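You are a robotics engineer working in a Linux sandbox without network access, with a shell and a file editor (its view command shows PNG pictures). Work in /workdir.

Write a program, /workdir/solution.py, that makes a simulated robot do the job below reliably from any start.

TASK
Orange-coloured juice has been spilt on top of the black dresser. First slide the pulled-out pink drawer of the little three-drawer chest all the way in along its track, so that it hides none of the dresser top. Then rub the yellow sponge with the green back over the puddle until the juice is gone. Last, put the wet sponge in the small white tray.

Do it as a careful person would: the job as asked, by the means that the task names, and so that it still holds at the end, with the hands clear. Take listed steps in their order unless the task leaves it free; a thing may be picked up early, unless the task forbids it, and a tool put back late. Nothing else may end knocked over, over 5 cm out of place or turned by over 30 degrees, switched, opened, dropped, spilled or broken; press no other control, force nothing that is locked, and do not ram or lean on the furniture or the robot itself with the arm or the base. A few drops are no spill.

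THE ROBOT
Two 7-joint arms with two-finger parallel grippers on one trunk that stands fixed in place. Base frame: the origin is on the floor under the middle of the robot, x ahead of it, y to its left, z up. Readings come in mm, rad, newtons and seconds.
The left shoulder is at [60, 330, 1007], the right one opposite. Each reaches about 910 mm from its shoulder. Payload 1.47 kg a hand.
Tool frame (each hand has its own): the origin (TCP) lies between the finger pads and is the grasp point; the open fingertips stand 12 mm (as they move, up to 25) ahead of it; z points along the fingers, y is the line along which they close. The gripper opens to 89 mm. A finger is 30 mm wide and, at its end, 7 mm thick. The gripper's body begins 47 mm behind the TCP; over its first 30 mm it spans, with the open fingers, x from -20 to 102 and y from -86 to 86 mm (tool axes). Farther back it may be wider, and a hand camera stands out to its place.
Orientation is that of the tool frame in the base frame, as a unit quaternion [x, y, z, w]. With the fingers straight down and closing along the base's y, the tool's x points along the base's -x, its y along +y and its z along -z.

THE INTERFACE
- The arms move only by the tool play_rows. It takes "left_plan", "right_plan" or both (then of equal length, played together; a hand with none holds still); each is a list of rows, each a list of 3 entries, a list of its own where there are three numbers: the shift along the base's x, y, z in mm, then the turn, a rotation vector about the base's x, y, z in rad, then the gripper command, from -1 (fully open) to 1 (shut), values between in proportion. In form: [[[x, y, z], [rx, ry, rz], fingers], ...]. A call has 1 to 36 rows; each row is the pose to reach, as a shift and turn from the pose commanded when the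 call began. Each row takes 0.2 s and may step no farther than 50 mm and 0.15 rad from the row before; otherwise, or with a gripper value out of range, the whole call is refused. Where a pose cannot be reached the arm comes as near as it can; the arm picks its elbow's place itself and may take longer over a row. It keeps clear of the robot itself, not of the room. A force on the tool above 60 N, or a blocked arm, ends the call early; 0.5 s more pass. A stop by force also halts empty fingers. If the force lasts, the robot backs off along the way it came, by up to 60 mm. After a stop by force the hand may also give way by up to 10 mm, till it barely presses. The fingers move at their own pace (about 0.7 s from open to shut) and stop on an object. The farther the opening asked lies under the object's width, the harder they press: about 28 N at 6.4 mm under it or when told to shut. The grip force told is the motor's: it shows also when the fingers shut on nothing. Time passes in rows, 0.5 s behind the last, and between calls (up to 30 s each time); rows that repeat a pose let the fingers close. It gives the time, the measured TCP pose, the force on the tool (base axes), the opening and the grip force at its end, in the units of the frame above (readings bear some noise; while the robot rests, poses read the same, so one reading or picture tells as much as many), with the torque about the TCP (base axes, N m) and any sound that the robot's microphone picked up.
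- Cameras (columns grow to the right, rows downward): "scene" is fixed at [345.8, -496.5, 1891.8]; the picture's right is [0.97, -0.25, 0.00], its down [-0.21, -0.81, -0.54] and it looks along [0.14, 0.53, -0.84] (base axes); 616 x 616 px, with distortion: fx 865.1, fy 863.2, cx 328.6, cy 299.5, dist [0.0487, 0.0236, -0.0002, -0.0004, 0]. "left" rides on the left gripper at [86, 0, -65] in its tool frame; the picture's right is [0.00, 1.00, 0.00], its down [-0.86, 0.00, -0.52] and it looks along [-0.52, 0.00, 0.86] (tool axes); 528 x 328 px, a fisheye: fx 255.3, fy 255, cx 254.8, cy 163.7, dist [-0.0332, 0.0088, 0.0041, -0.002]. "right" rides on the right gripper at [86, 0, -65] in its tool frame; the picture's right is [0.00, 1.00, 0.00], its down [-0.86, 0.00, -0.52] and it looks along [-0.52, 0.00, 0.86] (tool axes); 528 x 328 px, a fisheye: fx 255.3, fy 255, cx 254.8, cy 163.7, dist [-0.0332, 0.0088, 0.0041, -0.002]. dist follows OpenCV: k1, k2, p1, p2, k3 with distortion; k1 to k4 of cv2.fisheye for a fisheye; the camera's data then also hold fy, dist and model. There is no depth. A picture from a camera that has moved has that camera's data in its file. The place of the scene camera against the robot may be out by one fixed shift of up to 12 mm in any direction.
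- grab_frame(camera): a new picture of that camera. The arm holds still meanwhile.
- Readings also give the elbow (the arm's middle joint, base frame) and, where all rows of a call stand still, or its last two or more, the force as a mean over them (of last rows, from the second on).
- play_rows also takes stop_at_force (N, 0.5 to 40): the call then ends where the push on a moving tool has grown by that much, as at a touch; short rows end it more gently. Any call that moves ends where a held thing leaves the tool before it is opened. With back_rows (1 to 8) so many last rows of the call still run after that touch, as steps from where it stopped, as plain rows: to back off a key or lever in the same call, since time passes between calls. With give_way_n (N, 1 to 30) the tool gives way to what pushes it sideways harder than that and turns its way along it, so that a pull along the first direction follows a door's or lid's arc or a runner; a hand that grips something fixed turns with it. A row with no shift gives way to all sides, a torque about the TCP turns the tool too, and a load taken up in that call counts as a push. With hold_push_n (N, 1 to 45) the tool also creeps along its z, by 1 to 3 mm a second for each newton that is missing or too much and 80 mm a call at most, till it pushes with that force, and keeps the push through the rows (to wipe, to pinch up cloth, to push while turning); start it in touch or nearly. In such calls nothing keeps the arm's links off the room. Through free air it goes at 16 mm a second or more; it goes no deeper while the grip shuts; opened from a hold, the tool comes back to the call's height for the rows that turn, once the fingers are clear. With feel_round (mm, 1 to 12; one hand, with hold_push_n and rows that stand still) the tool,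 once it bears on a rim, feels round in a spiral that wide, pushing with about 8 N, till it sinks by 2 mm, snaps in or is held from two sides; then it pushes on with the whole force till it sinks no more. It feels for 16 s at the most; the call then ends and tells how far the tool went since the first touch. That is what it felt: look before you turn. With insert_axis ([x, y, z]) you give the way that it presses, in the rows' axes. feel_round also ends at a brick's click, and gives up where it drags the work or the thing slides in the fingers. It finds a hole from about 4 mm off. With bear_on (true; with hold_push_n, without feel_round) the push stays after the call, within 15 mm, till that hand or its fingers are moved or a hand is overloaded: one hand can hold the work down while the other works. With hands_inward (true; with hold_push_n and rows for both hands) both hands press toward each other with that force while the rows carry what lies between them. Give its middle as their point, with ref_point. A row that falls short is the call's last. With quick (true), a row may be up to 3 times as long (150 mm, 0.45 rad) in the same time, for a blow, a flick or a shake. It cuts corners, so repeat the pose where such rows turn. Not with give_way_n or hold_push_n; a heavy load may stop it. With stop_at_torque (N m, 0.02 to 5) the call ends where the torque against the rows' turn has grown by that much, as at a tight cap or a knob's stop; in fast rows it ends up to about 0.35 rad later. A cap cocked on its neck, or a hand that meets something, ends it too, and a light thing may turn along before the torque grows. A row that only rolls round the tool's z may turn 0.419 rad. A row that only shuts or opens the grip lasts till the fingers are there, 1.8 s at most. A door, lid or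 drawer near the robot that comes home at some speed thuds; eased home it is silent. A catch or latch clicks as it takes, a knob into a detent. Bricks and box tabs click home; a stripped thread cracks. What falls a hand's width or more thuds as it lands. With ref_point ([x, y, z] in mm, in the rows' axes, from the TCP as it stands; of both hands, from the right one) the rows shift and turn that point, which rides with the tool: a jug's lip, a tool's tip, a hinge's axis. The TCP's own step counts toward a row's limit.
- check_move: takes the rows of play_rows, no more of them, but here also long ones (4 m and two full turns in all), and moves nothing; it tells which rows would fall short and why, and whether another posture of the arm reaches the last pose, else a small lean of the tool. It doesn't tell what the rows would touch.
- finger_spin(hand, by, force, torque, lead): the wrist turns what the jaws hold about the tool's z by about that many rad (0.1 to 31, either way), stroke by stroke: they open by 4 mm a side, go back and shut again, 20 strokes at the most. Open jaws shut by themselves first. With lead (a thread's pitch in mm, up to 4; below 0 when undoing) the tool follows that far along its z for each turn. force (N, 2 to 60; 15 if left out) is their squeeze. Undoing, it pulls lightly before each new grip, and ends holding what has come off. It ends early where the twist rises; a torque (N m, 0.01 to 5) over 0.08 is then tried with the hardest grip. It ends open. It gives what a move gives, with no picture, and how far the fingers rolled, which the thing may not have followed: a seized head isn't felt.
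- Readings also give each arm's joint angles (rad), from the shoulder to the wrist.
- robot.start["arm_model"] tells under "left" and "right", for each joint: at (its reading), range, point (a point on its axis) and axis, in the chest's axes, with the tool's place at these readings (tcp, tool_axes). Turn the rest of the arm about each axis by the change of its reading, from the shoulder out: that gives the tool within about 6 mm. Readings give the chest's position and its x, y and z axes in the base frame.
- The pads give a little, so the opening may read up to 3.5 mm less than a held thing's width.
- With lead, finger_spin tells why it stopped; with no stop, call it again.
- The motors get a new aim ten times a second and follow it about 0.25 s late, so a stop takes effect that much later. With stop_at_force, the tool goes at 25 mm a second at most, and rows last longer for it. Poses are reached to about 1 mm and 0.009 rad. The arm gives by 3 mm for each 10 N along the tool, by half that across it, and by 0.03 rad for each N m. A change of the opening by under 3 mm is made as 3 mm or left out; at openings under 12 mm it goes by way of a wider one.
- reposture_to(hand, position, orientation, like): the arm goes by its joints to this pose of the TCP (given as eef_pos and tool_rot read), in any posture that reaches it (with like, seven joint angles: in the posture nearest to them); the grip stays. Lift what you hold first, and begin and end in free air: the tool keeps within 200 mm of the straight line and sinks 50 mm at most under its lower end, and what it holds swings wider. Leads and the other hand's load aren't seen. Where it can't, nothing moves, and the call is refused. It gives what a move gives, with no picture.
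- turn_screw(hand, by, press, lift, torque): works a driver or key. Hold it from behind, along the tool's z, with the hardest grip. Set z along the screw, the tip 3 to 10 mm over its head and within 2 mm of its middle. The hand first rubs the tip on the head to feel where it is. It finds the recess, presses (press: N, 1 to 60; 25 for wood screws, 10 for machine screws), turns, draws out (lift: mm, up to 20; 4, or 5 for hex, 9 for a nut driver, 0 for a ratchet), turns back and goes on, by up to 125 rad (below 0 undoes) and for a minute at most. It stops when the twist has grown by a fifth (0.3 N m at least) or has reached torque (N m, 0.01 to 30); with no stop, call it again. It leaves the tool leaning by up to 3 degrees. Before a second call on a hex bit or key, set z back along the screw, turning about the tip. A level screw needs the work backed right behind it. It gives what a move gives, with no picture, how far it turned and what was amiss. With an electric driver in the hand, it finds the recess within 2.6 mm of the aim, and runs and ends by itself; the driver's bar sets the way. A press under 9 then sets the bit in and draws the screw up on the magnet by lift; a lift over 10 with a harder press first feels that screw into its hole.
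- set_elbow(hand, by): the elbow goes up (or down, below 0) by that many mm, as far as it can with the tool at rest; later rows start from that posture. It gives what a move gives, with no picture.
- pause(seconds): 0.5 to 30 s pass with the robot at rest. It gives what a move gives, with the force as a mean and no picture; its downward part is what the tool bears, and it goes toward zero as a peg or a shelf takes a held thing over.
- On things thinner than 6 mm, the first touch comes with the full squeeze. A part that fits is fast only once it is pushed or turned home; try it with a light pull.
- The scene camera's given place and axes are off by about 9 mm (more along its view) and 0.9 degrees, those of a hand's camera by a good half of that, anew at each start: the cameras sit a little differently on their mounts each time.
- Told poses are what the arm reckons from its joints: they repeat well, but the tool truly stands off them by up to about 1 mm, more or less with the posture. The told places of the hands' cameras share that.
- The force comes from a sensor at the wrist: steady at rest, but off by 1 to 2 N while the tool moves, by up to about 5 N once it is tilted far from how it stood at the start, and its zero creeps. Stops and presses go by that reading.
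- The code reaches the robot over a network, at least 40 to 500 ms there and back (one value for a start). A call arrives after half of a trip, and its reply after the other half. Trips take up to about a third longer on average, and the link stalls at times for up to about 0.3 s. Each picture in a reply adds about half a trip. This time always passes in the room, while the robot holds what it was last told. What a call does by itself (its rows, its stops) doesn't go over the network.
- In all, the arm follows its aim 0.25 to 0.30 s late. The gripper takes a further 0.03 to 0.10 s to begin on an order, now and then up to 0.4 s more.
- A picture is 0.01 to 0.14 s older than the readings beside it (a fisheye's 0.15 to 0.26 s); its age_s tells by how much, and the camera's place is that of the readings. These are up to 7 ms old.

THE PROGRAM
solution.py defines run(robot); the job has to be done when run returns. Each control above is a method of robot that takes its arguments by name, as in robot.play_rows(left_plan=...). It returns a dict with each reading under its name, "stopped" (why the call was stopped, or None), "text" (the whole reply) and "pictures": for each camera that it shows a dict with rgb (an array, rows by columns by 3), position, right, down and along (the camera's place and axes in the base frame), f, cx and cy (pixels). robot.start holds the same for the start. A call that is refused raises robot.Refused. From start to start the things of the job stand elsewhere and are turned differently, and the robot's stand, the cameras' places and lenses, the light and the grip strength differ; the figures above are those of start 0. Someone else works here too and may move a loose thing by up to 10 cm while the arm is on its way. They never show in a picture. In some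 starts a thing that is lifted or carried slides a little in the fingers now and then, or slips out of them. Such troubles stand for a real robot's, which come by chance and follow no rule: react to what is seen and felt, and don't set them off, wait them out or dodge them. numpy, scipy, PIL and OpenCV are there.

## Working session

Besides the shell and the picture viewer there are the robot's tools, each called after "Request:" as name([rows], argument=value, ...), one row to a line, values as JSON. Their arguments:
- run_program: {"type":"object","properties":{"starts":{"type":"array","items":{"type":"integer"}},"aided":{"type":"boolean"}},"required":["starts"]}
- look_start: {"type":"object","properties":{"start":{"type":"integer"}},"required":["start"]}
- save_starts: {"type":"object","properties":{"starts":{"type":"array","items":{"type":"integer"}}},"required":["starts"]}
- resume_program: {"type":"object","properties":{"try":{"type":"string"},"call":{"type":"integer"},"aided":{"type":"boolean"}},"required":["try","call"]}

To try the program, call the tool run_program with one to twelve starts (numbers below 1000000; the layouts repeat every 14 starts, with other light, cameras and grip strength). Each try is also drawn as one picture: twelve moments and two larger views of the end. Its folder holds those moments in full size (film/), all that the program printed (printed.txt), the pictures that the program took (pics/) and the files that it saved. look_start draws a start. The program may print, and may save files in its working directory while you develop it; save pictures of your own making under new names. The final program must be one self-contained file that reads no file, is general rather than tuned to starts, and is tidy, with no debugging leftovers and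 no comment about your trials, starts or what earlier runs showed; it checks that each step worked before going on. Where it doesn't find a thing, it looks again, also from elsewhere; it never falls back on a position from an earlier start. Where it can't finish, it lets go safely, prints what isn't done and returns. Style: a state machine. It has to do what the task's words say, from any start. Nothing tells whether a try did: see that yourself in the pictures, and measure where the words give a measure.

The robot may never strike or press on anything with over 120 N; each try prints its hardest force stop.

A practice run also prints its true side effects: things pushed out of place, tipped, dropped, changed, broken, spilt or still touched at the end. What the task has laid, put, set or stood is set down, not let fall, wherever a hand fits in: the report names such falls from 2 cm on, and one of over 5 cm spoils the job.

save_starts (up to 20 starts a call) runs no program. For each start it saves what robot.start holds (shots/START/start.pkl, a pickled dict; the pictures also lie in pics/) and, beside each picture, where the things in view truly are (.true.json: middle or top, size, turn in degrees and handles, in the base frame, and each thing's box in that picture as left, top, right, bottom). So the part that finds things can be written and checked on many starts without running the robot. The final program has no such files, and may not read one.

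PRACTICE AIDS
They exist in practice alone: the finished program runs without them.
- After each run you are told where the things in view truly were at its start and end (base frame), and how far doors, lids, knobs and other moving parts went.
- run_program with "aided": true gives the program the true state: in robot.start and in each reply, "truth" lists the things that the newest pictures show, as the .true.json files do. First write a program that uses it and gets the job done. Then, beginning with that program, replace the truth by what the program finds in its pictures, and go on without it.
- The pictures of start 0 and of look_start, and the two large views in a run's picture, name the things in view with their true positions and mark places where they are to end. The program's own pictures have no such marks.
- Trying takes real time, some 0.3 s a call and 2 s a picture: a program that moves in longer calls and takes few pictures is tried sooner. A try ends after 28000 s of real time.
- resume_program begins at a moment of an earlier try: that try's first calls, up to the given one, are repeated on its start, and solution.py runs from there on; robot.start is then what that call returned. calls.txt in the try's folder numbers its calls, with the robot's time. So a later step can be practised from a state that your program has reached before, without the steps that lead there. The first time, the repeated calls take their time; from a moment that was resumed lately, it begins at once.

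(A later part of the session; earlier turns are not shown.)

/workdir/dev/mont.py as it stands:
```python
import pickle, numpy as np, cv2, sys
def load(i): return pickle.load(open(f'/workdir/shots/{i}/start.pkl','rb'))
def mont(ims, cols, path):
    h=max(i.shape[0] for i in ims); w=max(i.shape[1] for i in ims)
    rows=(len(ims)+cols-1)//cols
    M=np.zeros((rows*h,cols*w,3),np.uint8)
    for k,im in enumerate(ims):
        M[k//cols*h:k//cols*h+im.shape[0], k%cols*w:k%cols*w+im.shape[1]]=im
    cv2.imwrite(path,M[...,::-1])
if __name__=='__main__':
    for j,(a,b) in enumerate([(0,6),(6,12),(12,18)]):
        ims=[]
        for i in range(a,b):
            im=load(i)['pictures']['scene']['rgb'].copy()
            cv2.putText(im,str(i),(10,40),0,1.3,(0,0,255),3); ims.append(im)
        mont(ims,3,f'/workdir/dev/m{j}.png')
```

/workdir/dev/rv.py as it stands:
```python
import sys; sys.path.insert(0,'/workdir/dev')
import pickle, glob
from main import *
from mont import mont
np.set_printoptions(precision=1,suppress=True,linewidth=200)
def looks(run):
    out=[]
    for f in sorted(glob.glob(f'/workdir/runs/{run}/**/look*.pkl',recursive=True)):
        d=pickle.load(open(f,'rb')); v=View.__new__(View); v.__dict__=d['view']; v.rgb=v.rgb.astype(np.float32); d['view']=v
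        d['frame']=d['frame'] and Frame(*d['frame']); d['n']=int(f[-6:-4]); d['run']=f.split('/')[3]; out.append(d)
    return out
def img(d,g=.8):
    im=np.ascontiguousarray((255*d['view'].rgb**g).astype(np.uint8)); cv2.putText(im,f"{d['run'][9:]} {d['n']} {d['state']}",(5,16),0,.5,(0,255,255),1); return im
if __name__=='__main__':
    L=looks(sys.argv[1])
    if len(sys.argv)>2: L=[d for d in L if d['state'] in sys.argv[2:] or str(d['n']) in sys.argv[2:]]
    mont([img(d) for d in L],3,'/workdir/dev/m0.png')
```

```bash
cd /workdir; sed -n '/^survey/,$p' runs/013_start100/log.txt | grep -v "look" | sed 's/ q \[.*\]//; s/  */ /g' | cut -c1-170; python3 dev/rv.py 013_start100 survey approach_sponge check_juice approach_tray
```

```text
survey 41.3 F[ 595.7 -230.1 877.9]-1.1
 l t=43.5 aim [-90. 300. 245.] yaw -5 off [-0.4 0.1 0.3] re 0.005 F [-0.1 0.1 -0.1] w 88.9 0.0 
 climb ([-54.4 415.5 18. 72. ],0.87)
 tray [-54.4 415.5 18. 72. ]
 climb ([ 88.1 378.8 38.8 -89.5],0.97)
 sponge [ 88.1 378.8 38.8 -89.5]
 juice (<(10, 3) [-111. -78. 0.]..[-106. -77. 0.]>,<(5684, 3) [-102. 35. 0.]..[-18. 130. 0.]>)
approach_sponge 43.5 F[ 595.7 -230.1 871.9]-1.1
 slide <(6, 4) [ 44.1 324.5 58.8 0. ]..[ 68.1 378.6 58.8 45. ]>
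 l t=46.3 aim [ 68.1 378.6 145. ] yaw 0 off [-0.8 0.1 -0.5] re 0.008 F [-0.3 0.1 -0.2] w 35.9 0.0 
 climb ([ 91.1 379.5 33.2 -89.5],0.71)
 sponge [ 91.1 379.5 33.2 -89.5]
slide_sponge 46.3 F[ 595.7 -230.1 871.9]-1.1
 l t=48.4 aim [ 68.1 378.6 70.8] yaw 0 off [-0.6 0.3 -0.4] re 0.008 F [-0.1 0.2 -0.3] w 35.9 0.1 
 l t=50.2 aim [ 68.1 378.6 51.8] yaw 0 off [ 0.3 -0.1 2.5] re 0.009 F [-0.8 0.3 3.7] w 35.9 0.4 
 l t=51.5 aim [ 68.1 378.6 48.3] yaw 0 off [ 0.2 -0.7 3.8] re 0.008 F [-0.7 0.4 5.3] w 35.9 0.1 
 l t=52.9 aim [ 68.1 378.6 46.2] yaw 0 off [ 0.7 -0.2 5.1] re 0.008 F [-1.1 0.4 6.1] w 35.9 1.1 
 press 46.19
 l t=56.1 aim [ 44.1 324.5 46.2] yaw 45 off [0. 1.1 2.5] re 0.011 F [-1.6 1.2 3.8] w 35.9 0.2 
 l t=57.8 aim [ 44.1 324.5 115. ] yaw 45 off [-0.4 -0.1 0. ] re 0.007 F [-0.4 -0.2 -0.3] w 35.9 0.0 
survey 57.8 F[ 595.7 -230.1 871.9]-1.1
 l t=60.4 aim [-90. 300. 245.] yaw -5 off [-0.3 0.3 0.2] re 0.001 F [ 0. -0.4 0. ] w 35.9 0.0 
 l t=62.1 aim [-90. 300. 245.] yaw -5 off [-0.1 0.3 0.1] re 0.001 F [ 0. -0.3 -0.1] w 88.9 0.0 
 climb ([-54. 415.5 24. 72. ],0.86)
 tray [-54. 415.5 24. 72. ]
 climb ([ 78.8 375.8 39.2 -52. ],0.97)
 sponge [ 78.8 375.8 39.2 -52. ]
approach_sponge 62.1 F[ 595.7 -230.1 871.9]-1.1
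 slide <(6, 4) [ 68.8 375.8 58.8 -50. ]..[ 78.8 375.8 58.8 -35. ]>
 l t=64.9 aim [ 78.8 375.8 145. ] yaw -50 off [-0.4 0.4 0.3] re 0.005 F [ 0.4 0.2 -0.5] w 35.6 0.1 
 climb ([ 82.5 373.9 33.5 -50.5],0.84)
 sponge [ 82.5 373.9 33.5 -50.5]
slide_sponge 64.9 F[ 595.7 -230.1 871.9]-1.1
 l t=67.0 aim [ 78.8 375.8 70.8] yaw -50 off [-0.4 0.5 0. ] re 0.004 F [ 0.3 -0.4 -0.2] w 35.6 0.0 
 l t=68.8 aim [ 78.8 375.8 51.8] yaw -50 off [0.6 0.2 2.4] re 0.008 F [0. 0.2 3.8] w 35.9 0.2 
 l t=70.2 aim [ 78.8 375.8 48.3] yaw -50 off [0.6 0.3 4. ] re 0.008 F [-0.4 0.2 5.4] w 35.9 0.2 
 l t=71.5 aim [ 78.8 375.8 46.2] yaw -50 off [0.7 0.2 5.1] re 0.010 F [-0.3 0.1 6.1] w 35.9 0.4 
 press 46.19
 l t=73.7 aim [ 68.8 375.8 46.2] yaw -35 off [2.4 0.5 5.9] re 0.014 F [ 2.4 -0.4 5.3] w 35.6 0.9 
 l t=75.4 aim [ 68.8 375.8 115. ] yaw -35 off [ 0.1 0.9 -0.2] re 0.005 F [ 0.2 -0.5 -0.1] w 35.6 0.0 
survey 75.4 F[ 595.7 -230.1 871.9]-1.1
 l t=77.8 aim [-90. 300. 245.] yaw -5 off [-0.2 0.3 -0.3] re 0.007 F [-0.2 -0.4 -0.1] w 35.6 0.1 
 l t=79.5 aim [-90. 300. 245.] yaw -5 off [-0.1 0.4 -0.4] re 0.007 F [-0.2 -0.4 -0.1] w 88.9 0.2 
 climb ([-54. 415.1 24. 71.5],0.85)
 tray [-54. 415.1 24. 71.5]
 climb ([ 70.9 376.5 39.2 -40. ],0.97)
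 sponge [ 70.9 376.5 39.2 -40. ]
approach_sponge 79.5 F[ 595.7 -230.1 871.9]-1.1
 l t=82.3 aim [ 67. 379.7 115. ] yaw -40 off [ 0.3 0.7 -0.1] re 0.004 F [ 0. -0.2 -0.2] w 88.9 0.0 
 climb ([ 73.9 376.1 31.2 -40. ],0.80)
 sponge [ 73.9 376.1 31.2 -40. ]
grip_sponge 82.3 F[ 595.7 -230.1 871.9]-1.1
 l t=84.4 aim [ 67. 379.7 64.2] yaw -40 off [ 0. 0.6 -0.4] re 0.006 F [ 0.2 -0.3 -0.2] w 88.9 0.0 
 l t=89.4 aim [ 67. 379.7 6.2] yaw -40 off [-0.1 -0.4 12.8] re 0.006 F [ 0.3 -0.3 0.4] w 88.9 0.4 stopped in row 21 (left hand): the force on the tool changed by as much 
 touch_down 19.01
 l t=90.9 aim [ 67. 379.3 37. ] yaw -40 off [-0. 0.8 0.2] re 0.005 F [ 0.2 0. -0.3] w 88.9 0.0 
 l t=93.7 aim [ 67. 379.3 37. ] yaw -40 off [0.3 1.3 4.1] re 0.009 F [-0.8 0.4 5. ] w 36.4 7.7 
 l t=95.2 aim [ 67. 379.3 78. ] yaw -40 off [ 0.2 0.5 -0.3] re 0.005 F [ 0.4 -0.3 -0.3] w 35.9 5.7 
check_juice 95.2 F[ 595.7 -230.1 872.7]-1.1
 l t=97.8 aim [ -8. 237.5 78. ] yaw -45 off [-0.4 0.5 -0.4] re 0.005 F [ 0.3 0.1 -0.2] w 35.9 6.1 
 sponge_lead 11.00
 juice (<(5166, 3) [-98. 34. 0.]..[-18. 125. 0.]>)
rub 97.8 F[ 595.7 -230.1 872.7]-1.1
 rub_lap <(5, 4) [-83.2 30. 37. -45. ]..[-56.7 153. 37. -45. ]>
 l t=100.2 aim [-56.7 153. 78. ] yaw -45 off [-0.1 0.7 -0.5] re 0.004 F [ 0.4 0.1 -0.1] w 35.9 6.1 
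 l t=101.6 aim [-56.7 153. 57. ] yaw -45 off [-0.3 0.6 0. ] re 0.005 F [0.3 0.1 0. ] w 35.9 6.3 
 l t=103.3 aim [-56.7 153. 37. ] yaw -45 off [0.5 0.1 4.4] re 0.009 F [-0.8 1. 5.6] w 36.4 8.1 
 press 37.00
 l t=110.9 aim [-56.7 153. 37. ] yaw -45 off [-1.6 -1.4 3.9] re 0.012 F [-3.4 -0.2 5.2] w 36.4 7.8 
 l t=124.8 aim [-56.7 153. 37. ] yaw -45 off [-2. -1.5 4. ] re 0.014 F [-3.2 -0.6 5. ] w 36.4 8.0 
 l t=126.3 aim [-56.7 153. 78. ] yaw -45 off [0.3 1.3 0. ] re 0.008 F [ 0.3 -0.2 -0.1] w 35.9 6.2 
check_juice 126.3 F[ 595.7 -230.1 872.7]-1.1
 l t=128.5 aim [ -8. 237.5 78. ] yaw -45 off [ 0.3 0.6 -0.7] re 0.007 F [ 0.4 -0.2 -0.6] w 35.9 6.6 
 sponge_lead 11.00
 juice ()
 film (0.607)
rub 128.5 F[ 595.7 -230.1 872.7]-1.1
 rub_lap <(5, 4) [-83.2 30. 37. -45. ]..[-56.7 153. 37. -45. ]>
 l t=130.9 aim [-56.7 153. 78. ] yaw -45 off [-0. 0.9 0.5] re 0.008 F [ 0.5 -0.2 -0.6] w 35.9 6.5 
 l t=132.3 aim [-56.7 153. 57. ] yaw -45 off [-0.3 0.8 0.3] re 0.008 F [ 0.2 -0.4 -0.6] w 35.9 6.2 
 l t=134.1 aim [-56.7 153. 37. ] yaw -45 off [1.1 0.3 4.6] re 0.015 F [-0.9 0.9 4.8] w 36.4 8.7 
 press 37.00
 l t=141.6 aim [-56.7 153. 37. ] yaw -45 off [-1.5 -0.9 4.4] re 0.014 F [-3.3 -0.5 4.8] w 36.4 8.1 
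 l t=155.5 aim [-56.7 153. 37. ] yaw -45 off [-1.5 -1.3 4.3] re 0.013 F [-2.8 -0.5 4.8] w 36.4 7.9 
 l t=157.1 aim [-56.7 153. 78. ] yaw -45 off [0.1 0.9 0.1] re 0.008 F [ 0.4 -0.2 -0.9] w 35.9 6.7 
check_juice 157.1 F[ 595.7 -230.1 872.7]-1.1
 l t=159.2 aim [ -8. 237.5 78. ] yaw -45 off [-0.3 0.9 0.2] re 0.008 F [ 0.3 -0.1 -0.6] w 35.9 6.4 
 sponge_lead 11.00
 juice ()
 film (0.043)
approach_tray 159.2 F[ 595.7 -230.1 872.7]-1.1
 l t=161.8 aim [-95. 275.1 78. ] yaw 0 off [-0.1 0.7 0. ] re 0.006 F [ 0.3 -0.3 -0.7] w 35.9 6.4 
 sponge_lead 12.00
 climb ([-54.8 414.8 22.5 72.5],0.79)
 tray [-54.8 414.8 22.5 72.5]
 lay_down [-58.4 403.3 37. 72.5]
 l t=165.4 aim [-58.4 403.3 78. ] yaw 72 off [-0.6 0.6 0. ] re 0.006 F [ 0.2 -0.2 -0.6] w 35.9 6.8 
 sponge_lead 13.00
 climb ([-57.4 415.1 24. 73. ],0.67)
 tray_end [-57.4 415.1 24. 73. ]
 l t=167.0 aim [-61.3 402.7 72. ] yaw 72 off [-0.3 0.2 0.2] re 0.004 F [ 0.1 -0.4 -0.5] w 35.9 7.0 
lay_in_tray 167.0 F[ 595.7 -230.1 872.7]-1.1
 l t=170.3 aim [-61.3 402.7 33. ] yaw 72 off [ 0.2 -0.2 16.6] re 0.004 F [-0.5 -0.5 1.6] w 35.9 6.8 stopped in row 13 (left hand): the force on the tool changed by as muc
 touch_down 49.63
 l t=171.8 aim [-61.1 402.6 49.6] yaw 72 off [-0.1 0.9 -0.8] re 0.001 F [-0.4 -0.4 -0.2] w 69.9 0.0 
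 l t=173.6 aim [-61.1 402.6 115. ] yaw 72 off [-0. 0.4 -0.5] re 0.004 F [-0.4 -0.4 -0.5] w 69.9 0.1 
survey 173.6 F[ 595.7 -230.1 872.7]-1.1
 l t=177.0 aim [-90. 300. 245.] yaw -5 off [-0.1 0.8 -0.8] re 0.008 F [ 0.1 0. -0.2] w 69.9 0.1 
 l t=178.5 aim [-90. 300. 245.] yaw -5 off [-0.1 0.8 -0.8] re 0.008 F [ 0. -0.2 -0.1] w 88.9 0.1 
 climb ([-134.2 377.6 18.8 7. ],0.13)
 tray None
 climb ([-57.8 409.5 39.2 73.5],0.96)
 sponge [-57.8 409.5 39.2 73.5]
 l t=181.1 aim [-140. 150. 200.] yaw -30 off [ 0.2 0.9 -0.4] re 0.005 F [ 0.1 -0.2 -0.4] w 88.9 0.1 
 climb ([-133.9 255.4 36. -6. ],0.04)
 tray None
 climb ([-58.9 403.1 39.2 73.5],0.94)
 sponge [-58.9 403.1 39.2 73.5]
 l t=184.1 aim [-40. 400. 245.] yaw 0 off [-0.1 1. -0.4] re 0.004 F [ 0.1 -0.3 -0.4] w 88.9 0.0 
 climb ([-139.1 469.1 13.5 -16.5],0.15)
 tray None
 climb ([-57.4 411.8 39.2 73. ],0.97)
 sponge [-57.4 411.8 39.2 73. ]
 l t=186.6 aim [-30. 240. 190.] yaw -15 off [-0. 0.5 -0.9] re 0.004 F [ 0.2 -0.1 -0.4] w 88.9 0.0 
 climb ([-110.6 316.5 18.8 79. ],0.29)
 tray None
 climb ([-45. 431.6 25.2 -44. ],0.14)
 sponge None
 l t=188.2 aim [-30. 240. 190.] yaw -15 off [-0. 0.6 -0.8] re 0.004 F [ 0.3 0. -0.4] w 88.9 0.1 
 l t=190.0 aim [-90. 300. 245.] yaw -5 off [ 0.6 1.5 -0.1] re 0.003 F [ 0.4 -0.3 -0.4] w 88.9 0.1 
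 l t=192.1 aim [-213.5 426.3 257.3] yaw -9 off [-0.4 0.6 -0.8] re 0.008 F [ 0.1 -0.3 -0.5] w 88.9 0.0 
```

View /workdir/dev/m0.png

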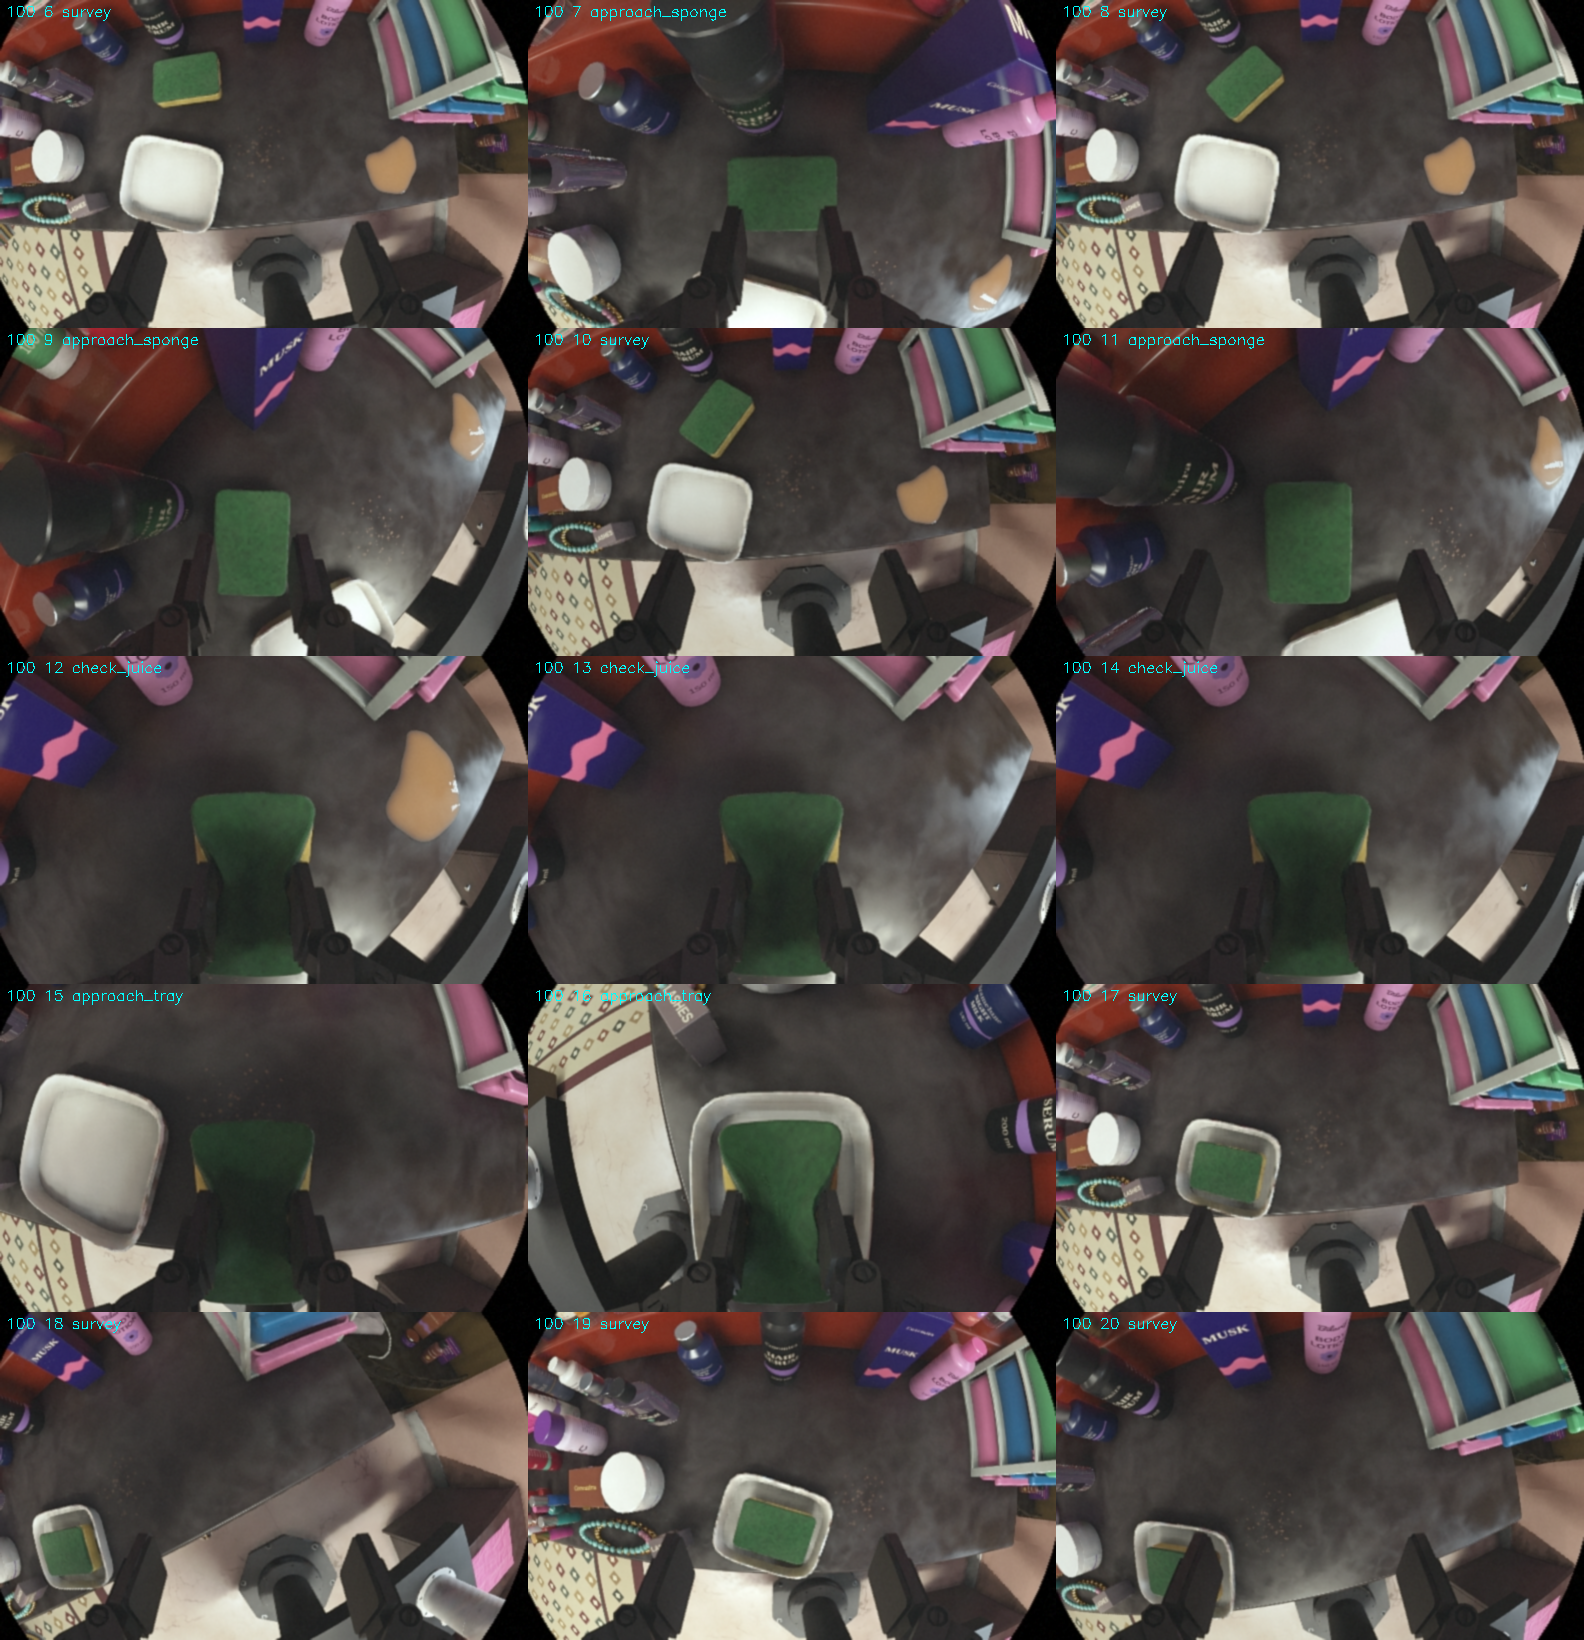

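```bash
cd /workdir; cat > dev/lg.sh <<'E'
# usage: lg.sh run from to
sed -n "/^$2/,/^$3/p" /workdir/runs/$1/log.txt | grep -vE "look|climb" | sed 's/ q \[[^]]*\]//; s/ re 0\.0[01][0-9]//; s/  */ /g; s/\[ /[/g' | cut -c1-${4:-150}
E
sh dev/lg.sh 013_start101 survey zzz | grep -vE "w (88|69|70)\.[0-9] 0" | head -90; python3 dev/rv.py 013_start101 check_juice approach_tray
```

```text
survey 38.4 F[639.3 -295.7 866. ]-3.8
 tray [-59.2 417.4 25.5 83.5]
 sponge [49.9 260.6 29.8 -53. ]
 juice (<(373, 3) [-127. -78. 0.]..[-99. -65. 0.]>,<(5968, 3) [-105. 43. 0.]..[-19. 139. 0.]>,<(17, 3) [0. 273. 0.]..[2. 281. 0.]>)
approach_sponge 40.8 F[639.3 -295.7 867.5]-3.8
 sponge [52.5 255.4 31.8 -53.5]
approach_sponge 43.5 F[639.3 -295.7 867.5]-3.8
 sponge [52.5 256.1 31.2 -53. ]
grip_sponge 44.9 F[639.3 -295.7 867.5]-3.8
 touch_down 16.84
 l t=54.9 aim [49.7 259.5 37. ] yaw -54 off [0.2 0. 4.2] F [-0.1 1.2 4.2] w 35.9 7.7 
 l t=56.3 aim [49.7 259.5 78. ] yaw -54 off [0.2 0. -0.1] F [0.9 0.1 -0.5] w 35.9 6.5 
check_juice 56.3 F[639.3 -295.7 866.1]-3.8
 l t=58.0 aim [-10. 246. 78.] yaw -45 off [-0.1 -0.2 -0.1] F [0.9 0.1 -0.3] w 35.9 6.6 
 sponge_lead None
let_go 58.0 F[639.3 -295.7 866.1]-3.8
 l t=59.1 aim [-10. 246. 78.] yaw -45 off [0.1 -0.2 0. ] F [0.9 0.2 -0.4] w 35.9 6.7 
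 l t=63.1 aim [-10. 246. 33.] yaw -45 off [0.3 -0.4 11.9] F [0.3 0.5 1.7] w 36.3 7.5 stopped in row 17 (left hand): the force on the tool changed by a
 touch_down 44.93
survey 65.9 F[639.3 -295.7 866.1]-3.8
 tray [-58.9 417.4 26.2 84.5]
 sponge [-9. 248.6 39. -44.5]
approach_sponge 69.6 F[639.3 -295.7 866.1]-3.8
 sponge [-6. 243.8 34.5 -45. ]
approach_sponge 72.0 F[639.3 -295.7 866.1]-3.8
 sponge [-6. 243.8 34.2 -44.5]
grip_sponge 73.4 F[639.3 -295.7 866.1]-3.8
 touch_down 18.43
 l t=83.9 aim [-10.4 247.7 37. ] yaw -45 off [0.5 -0.5 4.2] F [-0.5 1.2 4.3] w 36.8 7.8 
 l t=85.3 aim [-10.4 247.7 78. ] yaw -45 off [0.5 -0.2 -0.1] F [0.6 0. -0.5] w 35.9 6.6 
check_juice 85.3 F[639.3 -295.7 866.3]-3.8
 l t=86.5 aim [-10. 246. 78.] yaw -45 off [0.2 0.5 -0.1] F [0.9 0. -0.2] w 35.9 6.3 
 sponge_lead None
let_go 86.5 F[639.3 -295.7 866.3]-3.8
 l t=87.6 aim [-10. 246. 78.] yaw -45 off [0.2 0.5 -0.1] F [0.8 0.2 -0.3] w 35.9 5.9 
 l t=91.6 aim [-10. 246. 33.] yaw -45 off [0.6 0.1 11.5] F [0.3 0.5 1.8] w 36.3 7.2 stopped in row 17 (left hand): the force on the tool changed by as
 touch_down 44.53
survey 94.5 F[639.3 -295.7 866.3]-3.8
 tray [-58.9 416.6 27. 84. ]
 sponge [-7.9 248.6 38.2 -44.5]
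approach_sponge 98.1 F[639.3 -295.7 866.3]-3.8
 sponge [-5.6 243.4 33.8 -45. ]
approach_sponge 100.6 F[639.3 -295.7 866.3]-3.8
 sponge [-4.9 243.8 33.2 -45. ]
grip_sponge 102.0 F[639.3 -295.7 866.3]-3.8
 touch_down 18.33
 l t=112.0 aim [-9.2 247.1 37. ] yaw -45 off [-0.4 -0.3 3.7] F [0.2 0.7 4.4] w 36.3 8.1 
 l t=114.0 aim [-9.2 247.1 78. ] yaw -45 off [0. -0.6 0.2] F [0.8 -0.3 -0.3] w 35.7 6.6 
check_juice 114.0 F[639.3 -295.7 866.4]-3.8
 l t=115.2 aim [-10. 246. 78.] yaw -45 off [-0.2 -0.6 0.3] F [0.8 -0.2 -0.3] w 35.7 6.5 
 sponge_lead 8.00
 juice (<(5134, 3) [-98. 41. 0.]..[-17. 133. 0.]>)
rub 115.2 F[639.3 -295.7 866.4]-3.8
 rub_lap <(5, 4) [-84. 34.8 37. -45. ]..[-54.6 159.8 37. -45. ]>
 l t=117.3 aim [-54.6 159.8 78. ] yaw -45 off [0. -0.1 -0.1] F [0.8 -0.1 -0.3] w 35.7 6.2 
 l t=118.6 aim [-54.6 159.8 57. ] yaw -45 off [0. -0.6 0.2] F [0.6 0. -0.4] w 35.7 6.5 
 l t=120.2 aim [-54.6 159.8 37. ] yaw -45 off [-0. -1. 3.7] F [0.5 0.1 4.6] w 36.3 7.9 
 press 37.00
 l t=127.6 aim [-54.6 159.8 37. ] yaw -45 off [-2.6 -2.4 3. ] F [-2.1 0.2 4.6] w 36.3 8.4 
 l t=141.3 aim [-54.6 159.8 37. ] yaw -45 off [-1.9 -2.2 3.3] F [-2.2 -0.4 4.5] w 36.3 8.2 
 l t=142.7 aim [-54.6 159.8 78. ] yaw -45 off [-0.9 -0.3 0.1] F [0.7 0. -0.4] w 35.7 6.6 
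check_juice 142.7 F[639.3 -295.7 866.4]-3.8
 l t=144.7 aim [-10. 246. 78.] yaw -45 off [-0.2 -0.4 -0.4] F [0.8 0. -0.2] w 35.7 6.3 
 sponge_lead 9.00
 juice ()
 film (0.658)
rub 144.7 F[639.3 -295.7 866.4]-3.8
 rub_lap <(5, 4) [-84.8 35.6 37. -45. ]..[-55.3 160.6 37. -45. ]>
 l t=146.8 aim [-55.3 160.6 78. ] yaw -45 off [0.3 -0.9 -0.2] F [1.1 -0.2 -0.3] w 35.7 6.7 
 l t=148.1 aim [-55.3 160.6 57. ] yaw -45 off [-0.2 0.1 -0.8] F [0.6 0.1 -0.3] w 35.7 6.7 
 l t=149.7 aim [-55.3 160.6 37. ] yaw -45 off [0. -0.6 3.7] F [0.6 0.6 4.5] w 36.3 7.3 
 press 37.00
 l t=157.1 aim [-55.3 160.6 37. ] yaw -45 off [-1.9 -2.2 3.4] F [-2. -0.3 4.5] w 36.3 8.1 
 l t=170.8 aim [-55.3 160.6 37. ] yaw -45 off [-2.1 -2.8 3.2] F [-2.5 -0.2 4.6] w 36.3 7.7 
 l t=172.2 aim [-55.3 160.6 78. ] yaw -45 off [-0. -0.4 0.4] F [0.7 0. -0.6] w 35.7 6.8 
check_juice 172.2 F[639.3 -295.7 866.4]-3.8
 l t=174.2 aim [-10. 246. 78.] yaw -45 off [0.3 -0.4 0. ] F [0.8 0. -0.2] w 35.7 6.1 
 sponge_lead None
 film (0.000)
let_go 174.2 F[639.3 -295.7 866.4]-3.8
 l t=175.3 aim [-10. 246. 78.] yaw -45 off [0.3 -0.5 0. ] F [0.7 0.1 -0.3] w 35.7 6.5 
 l t=179.3 aim [-10. 246. 33.] yaw -45 off [0.2 -0.3 11.2] F [0.4 0.4 1.8] w 35.9 7.1 stopped in row 17 (left hand): the force on the tool changed by 
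 touch_down 44.23
survey 182.2 F[639.3 -295.7 866.4]-3.8
 tray [-58.9 417.4 26.2 84. ]
 sponge [-7.9 248.2 34.5 -44.5]
approach_sponge 186.0 F[639.3 -295.7 866.4]-3.8
 sponge [-5.2 243.4 32. -45. ]
approach_sponge 188.5 F[639.3 -295.7 866.4]-3.8
 sponge [-5.2 243.8 32.5 -45. ]
```

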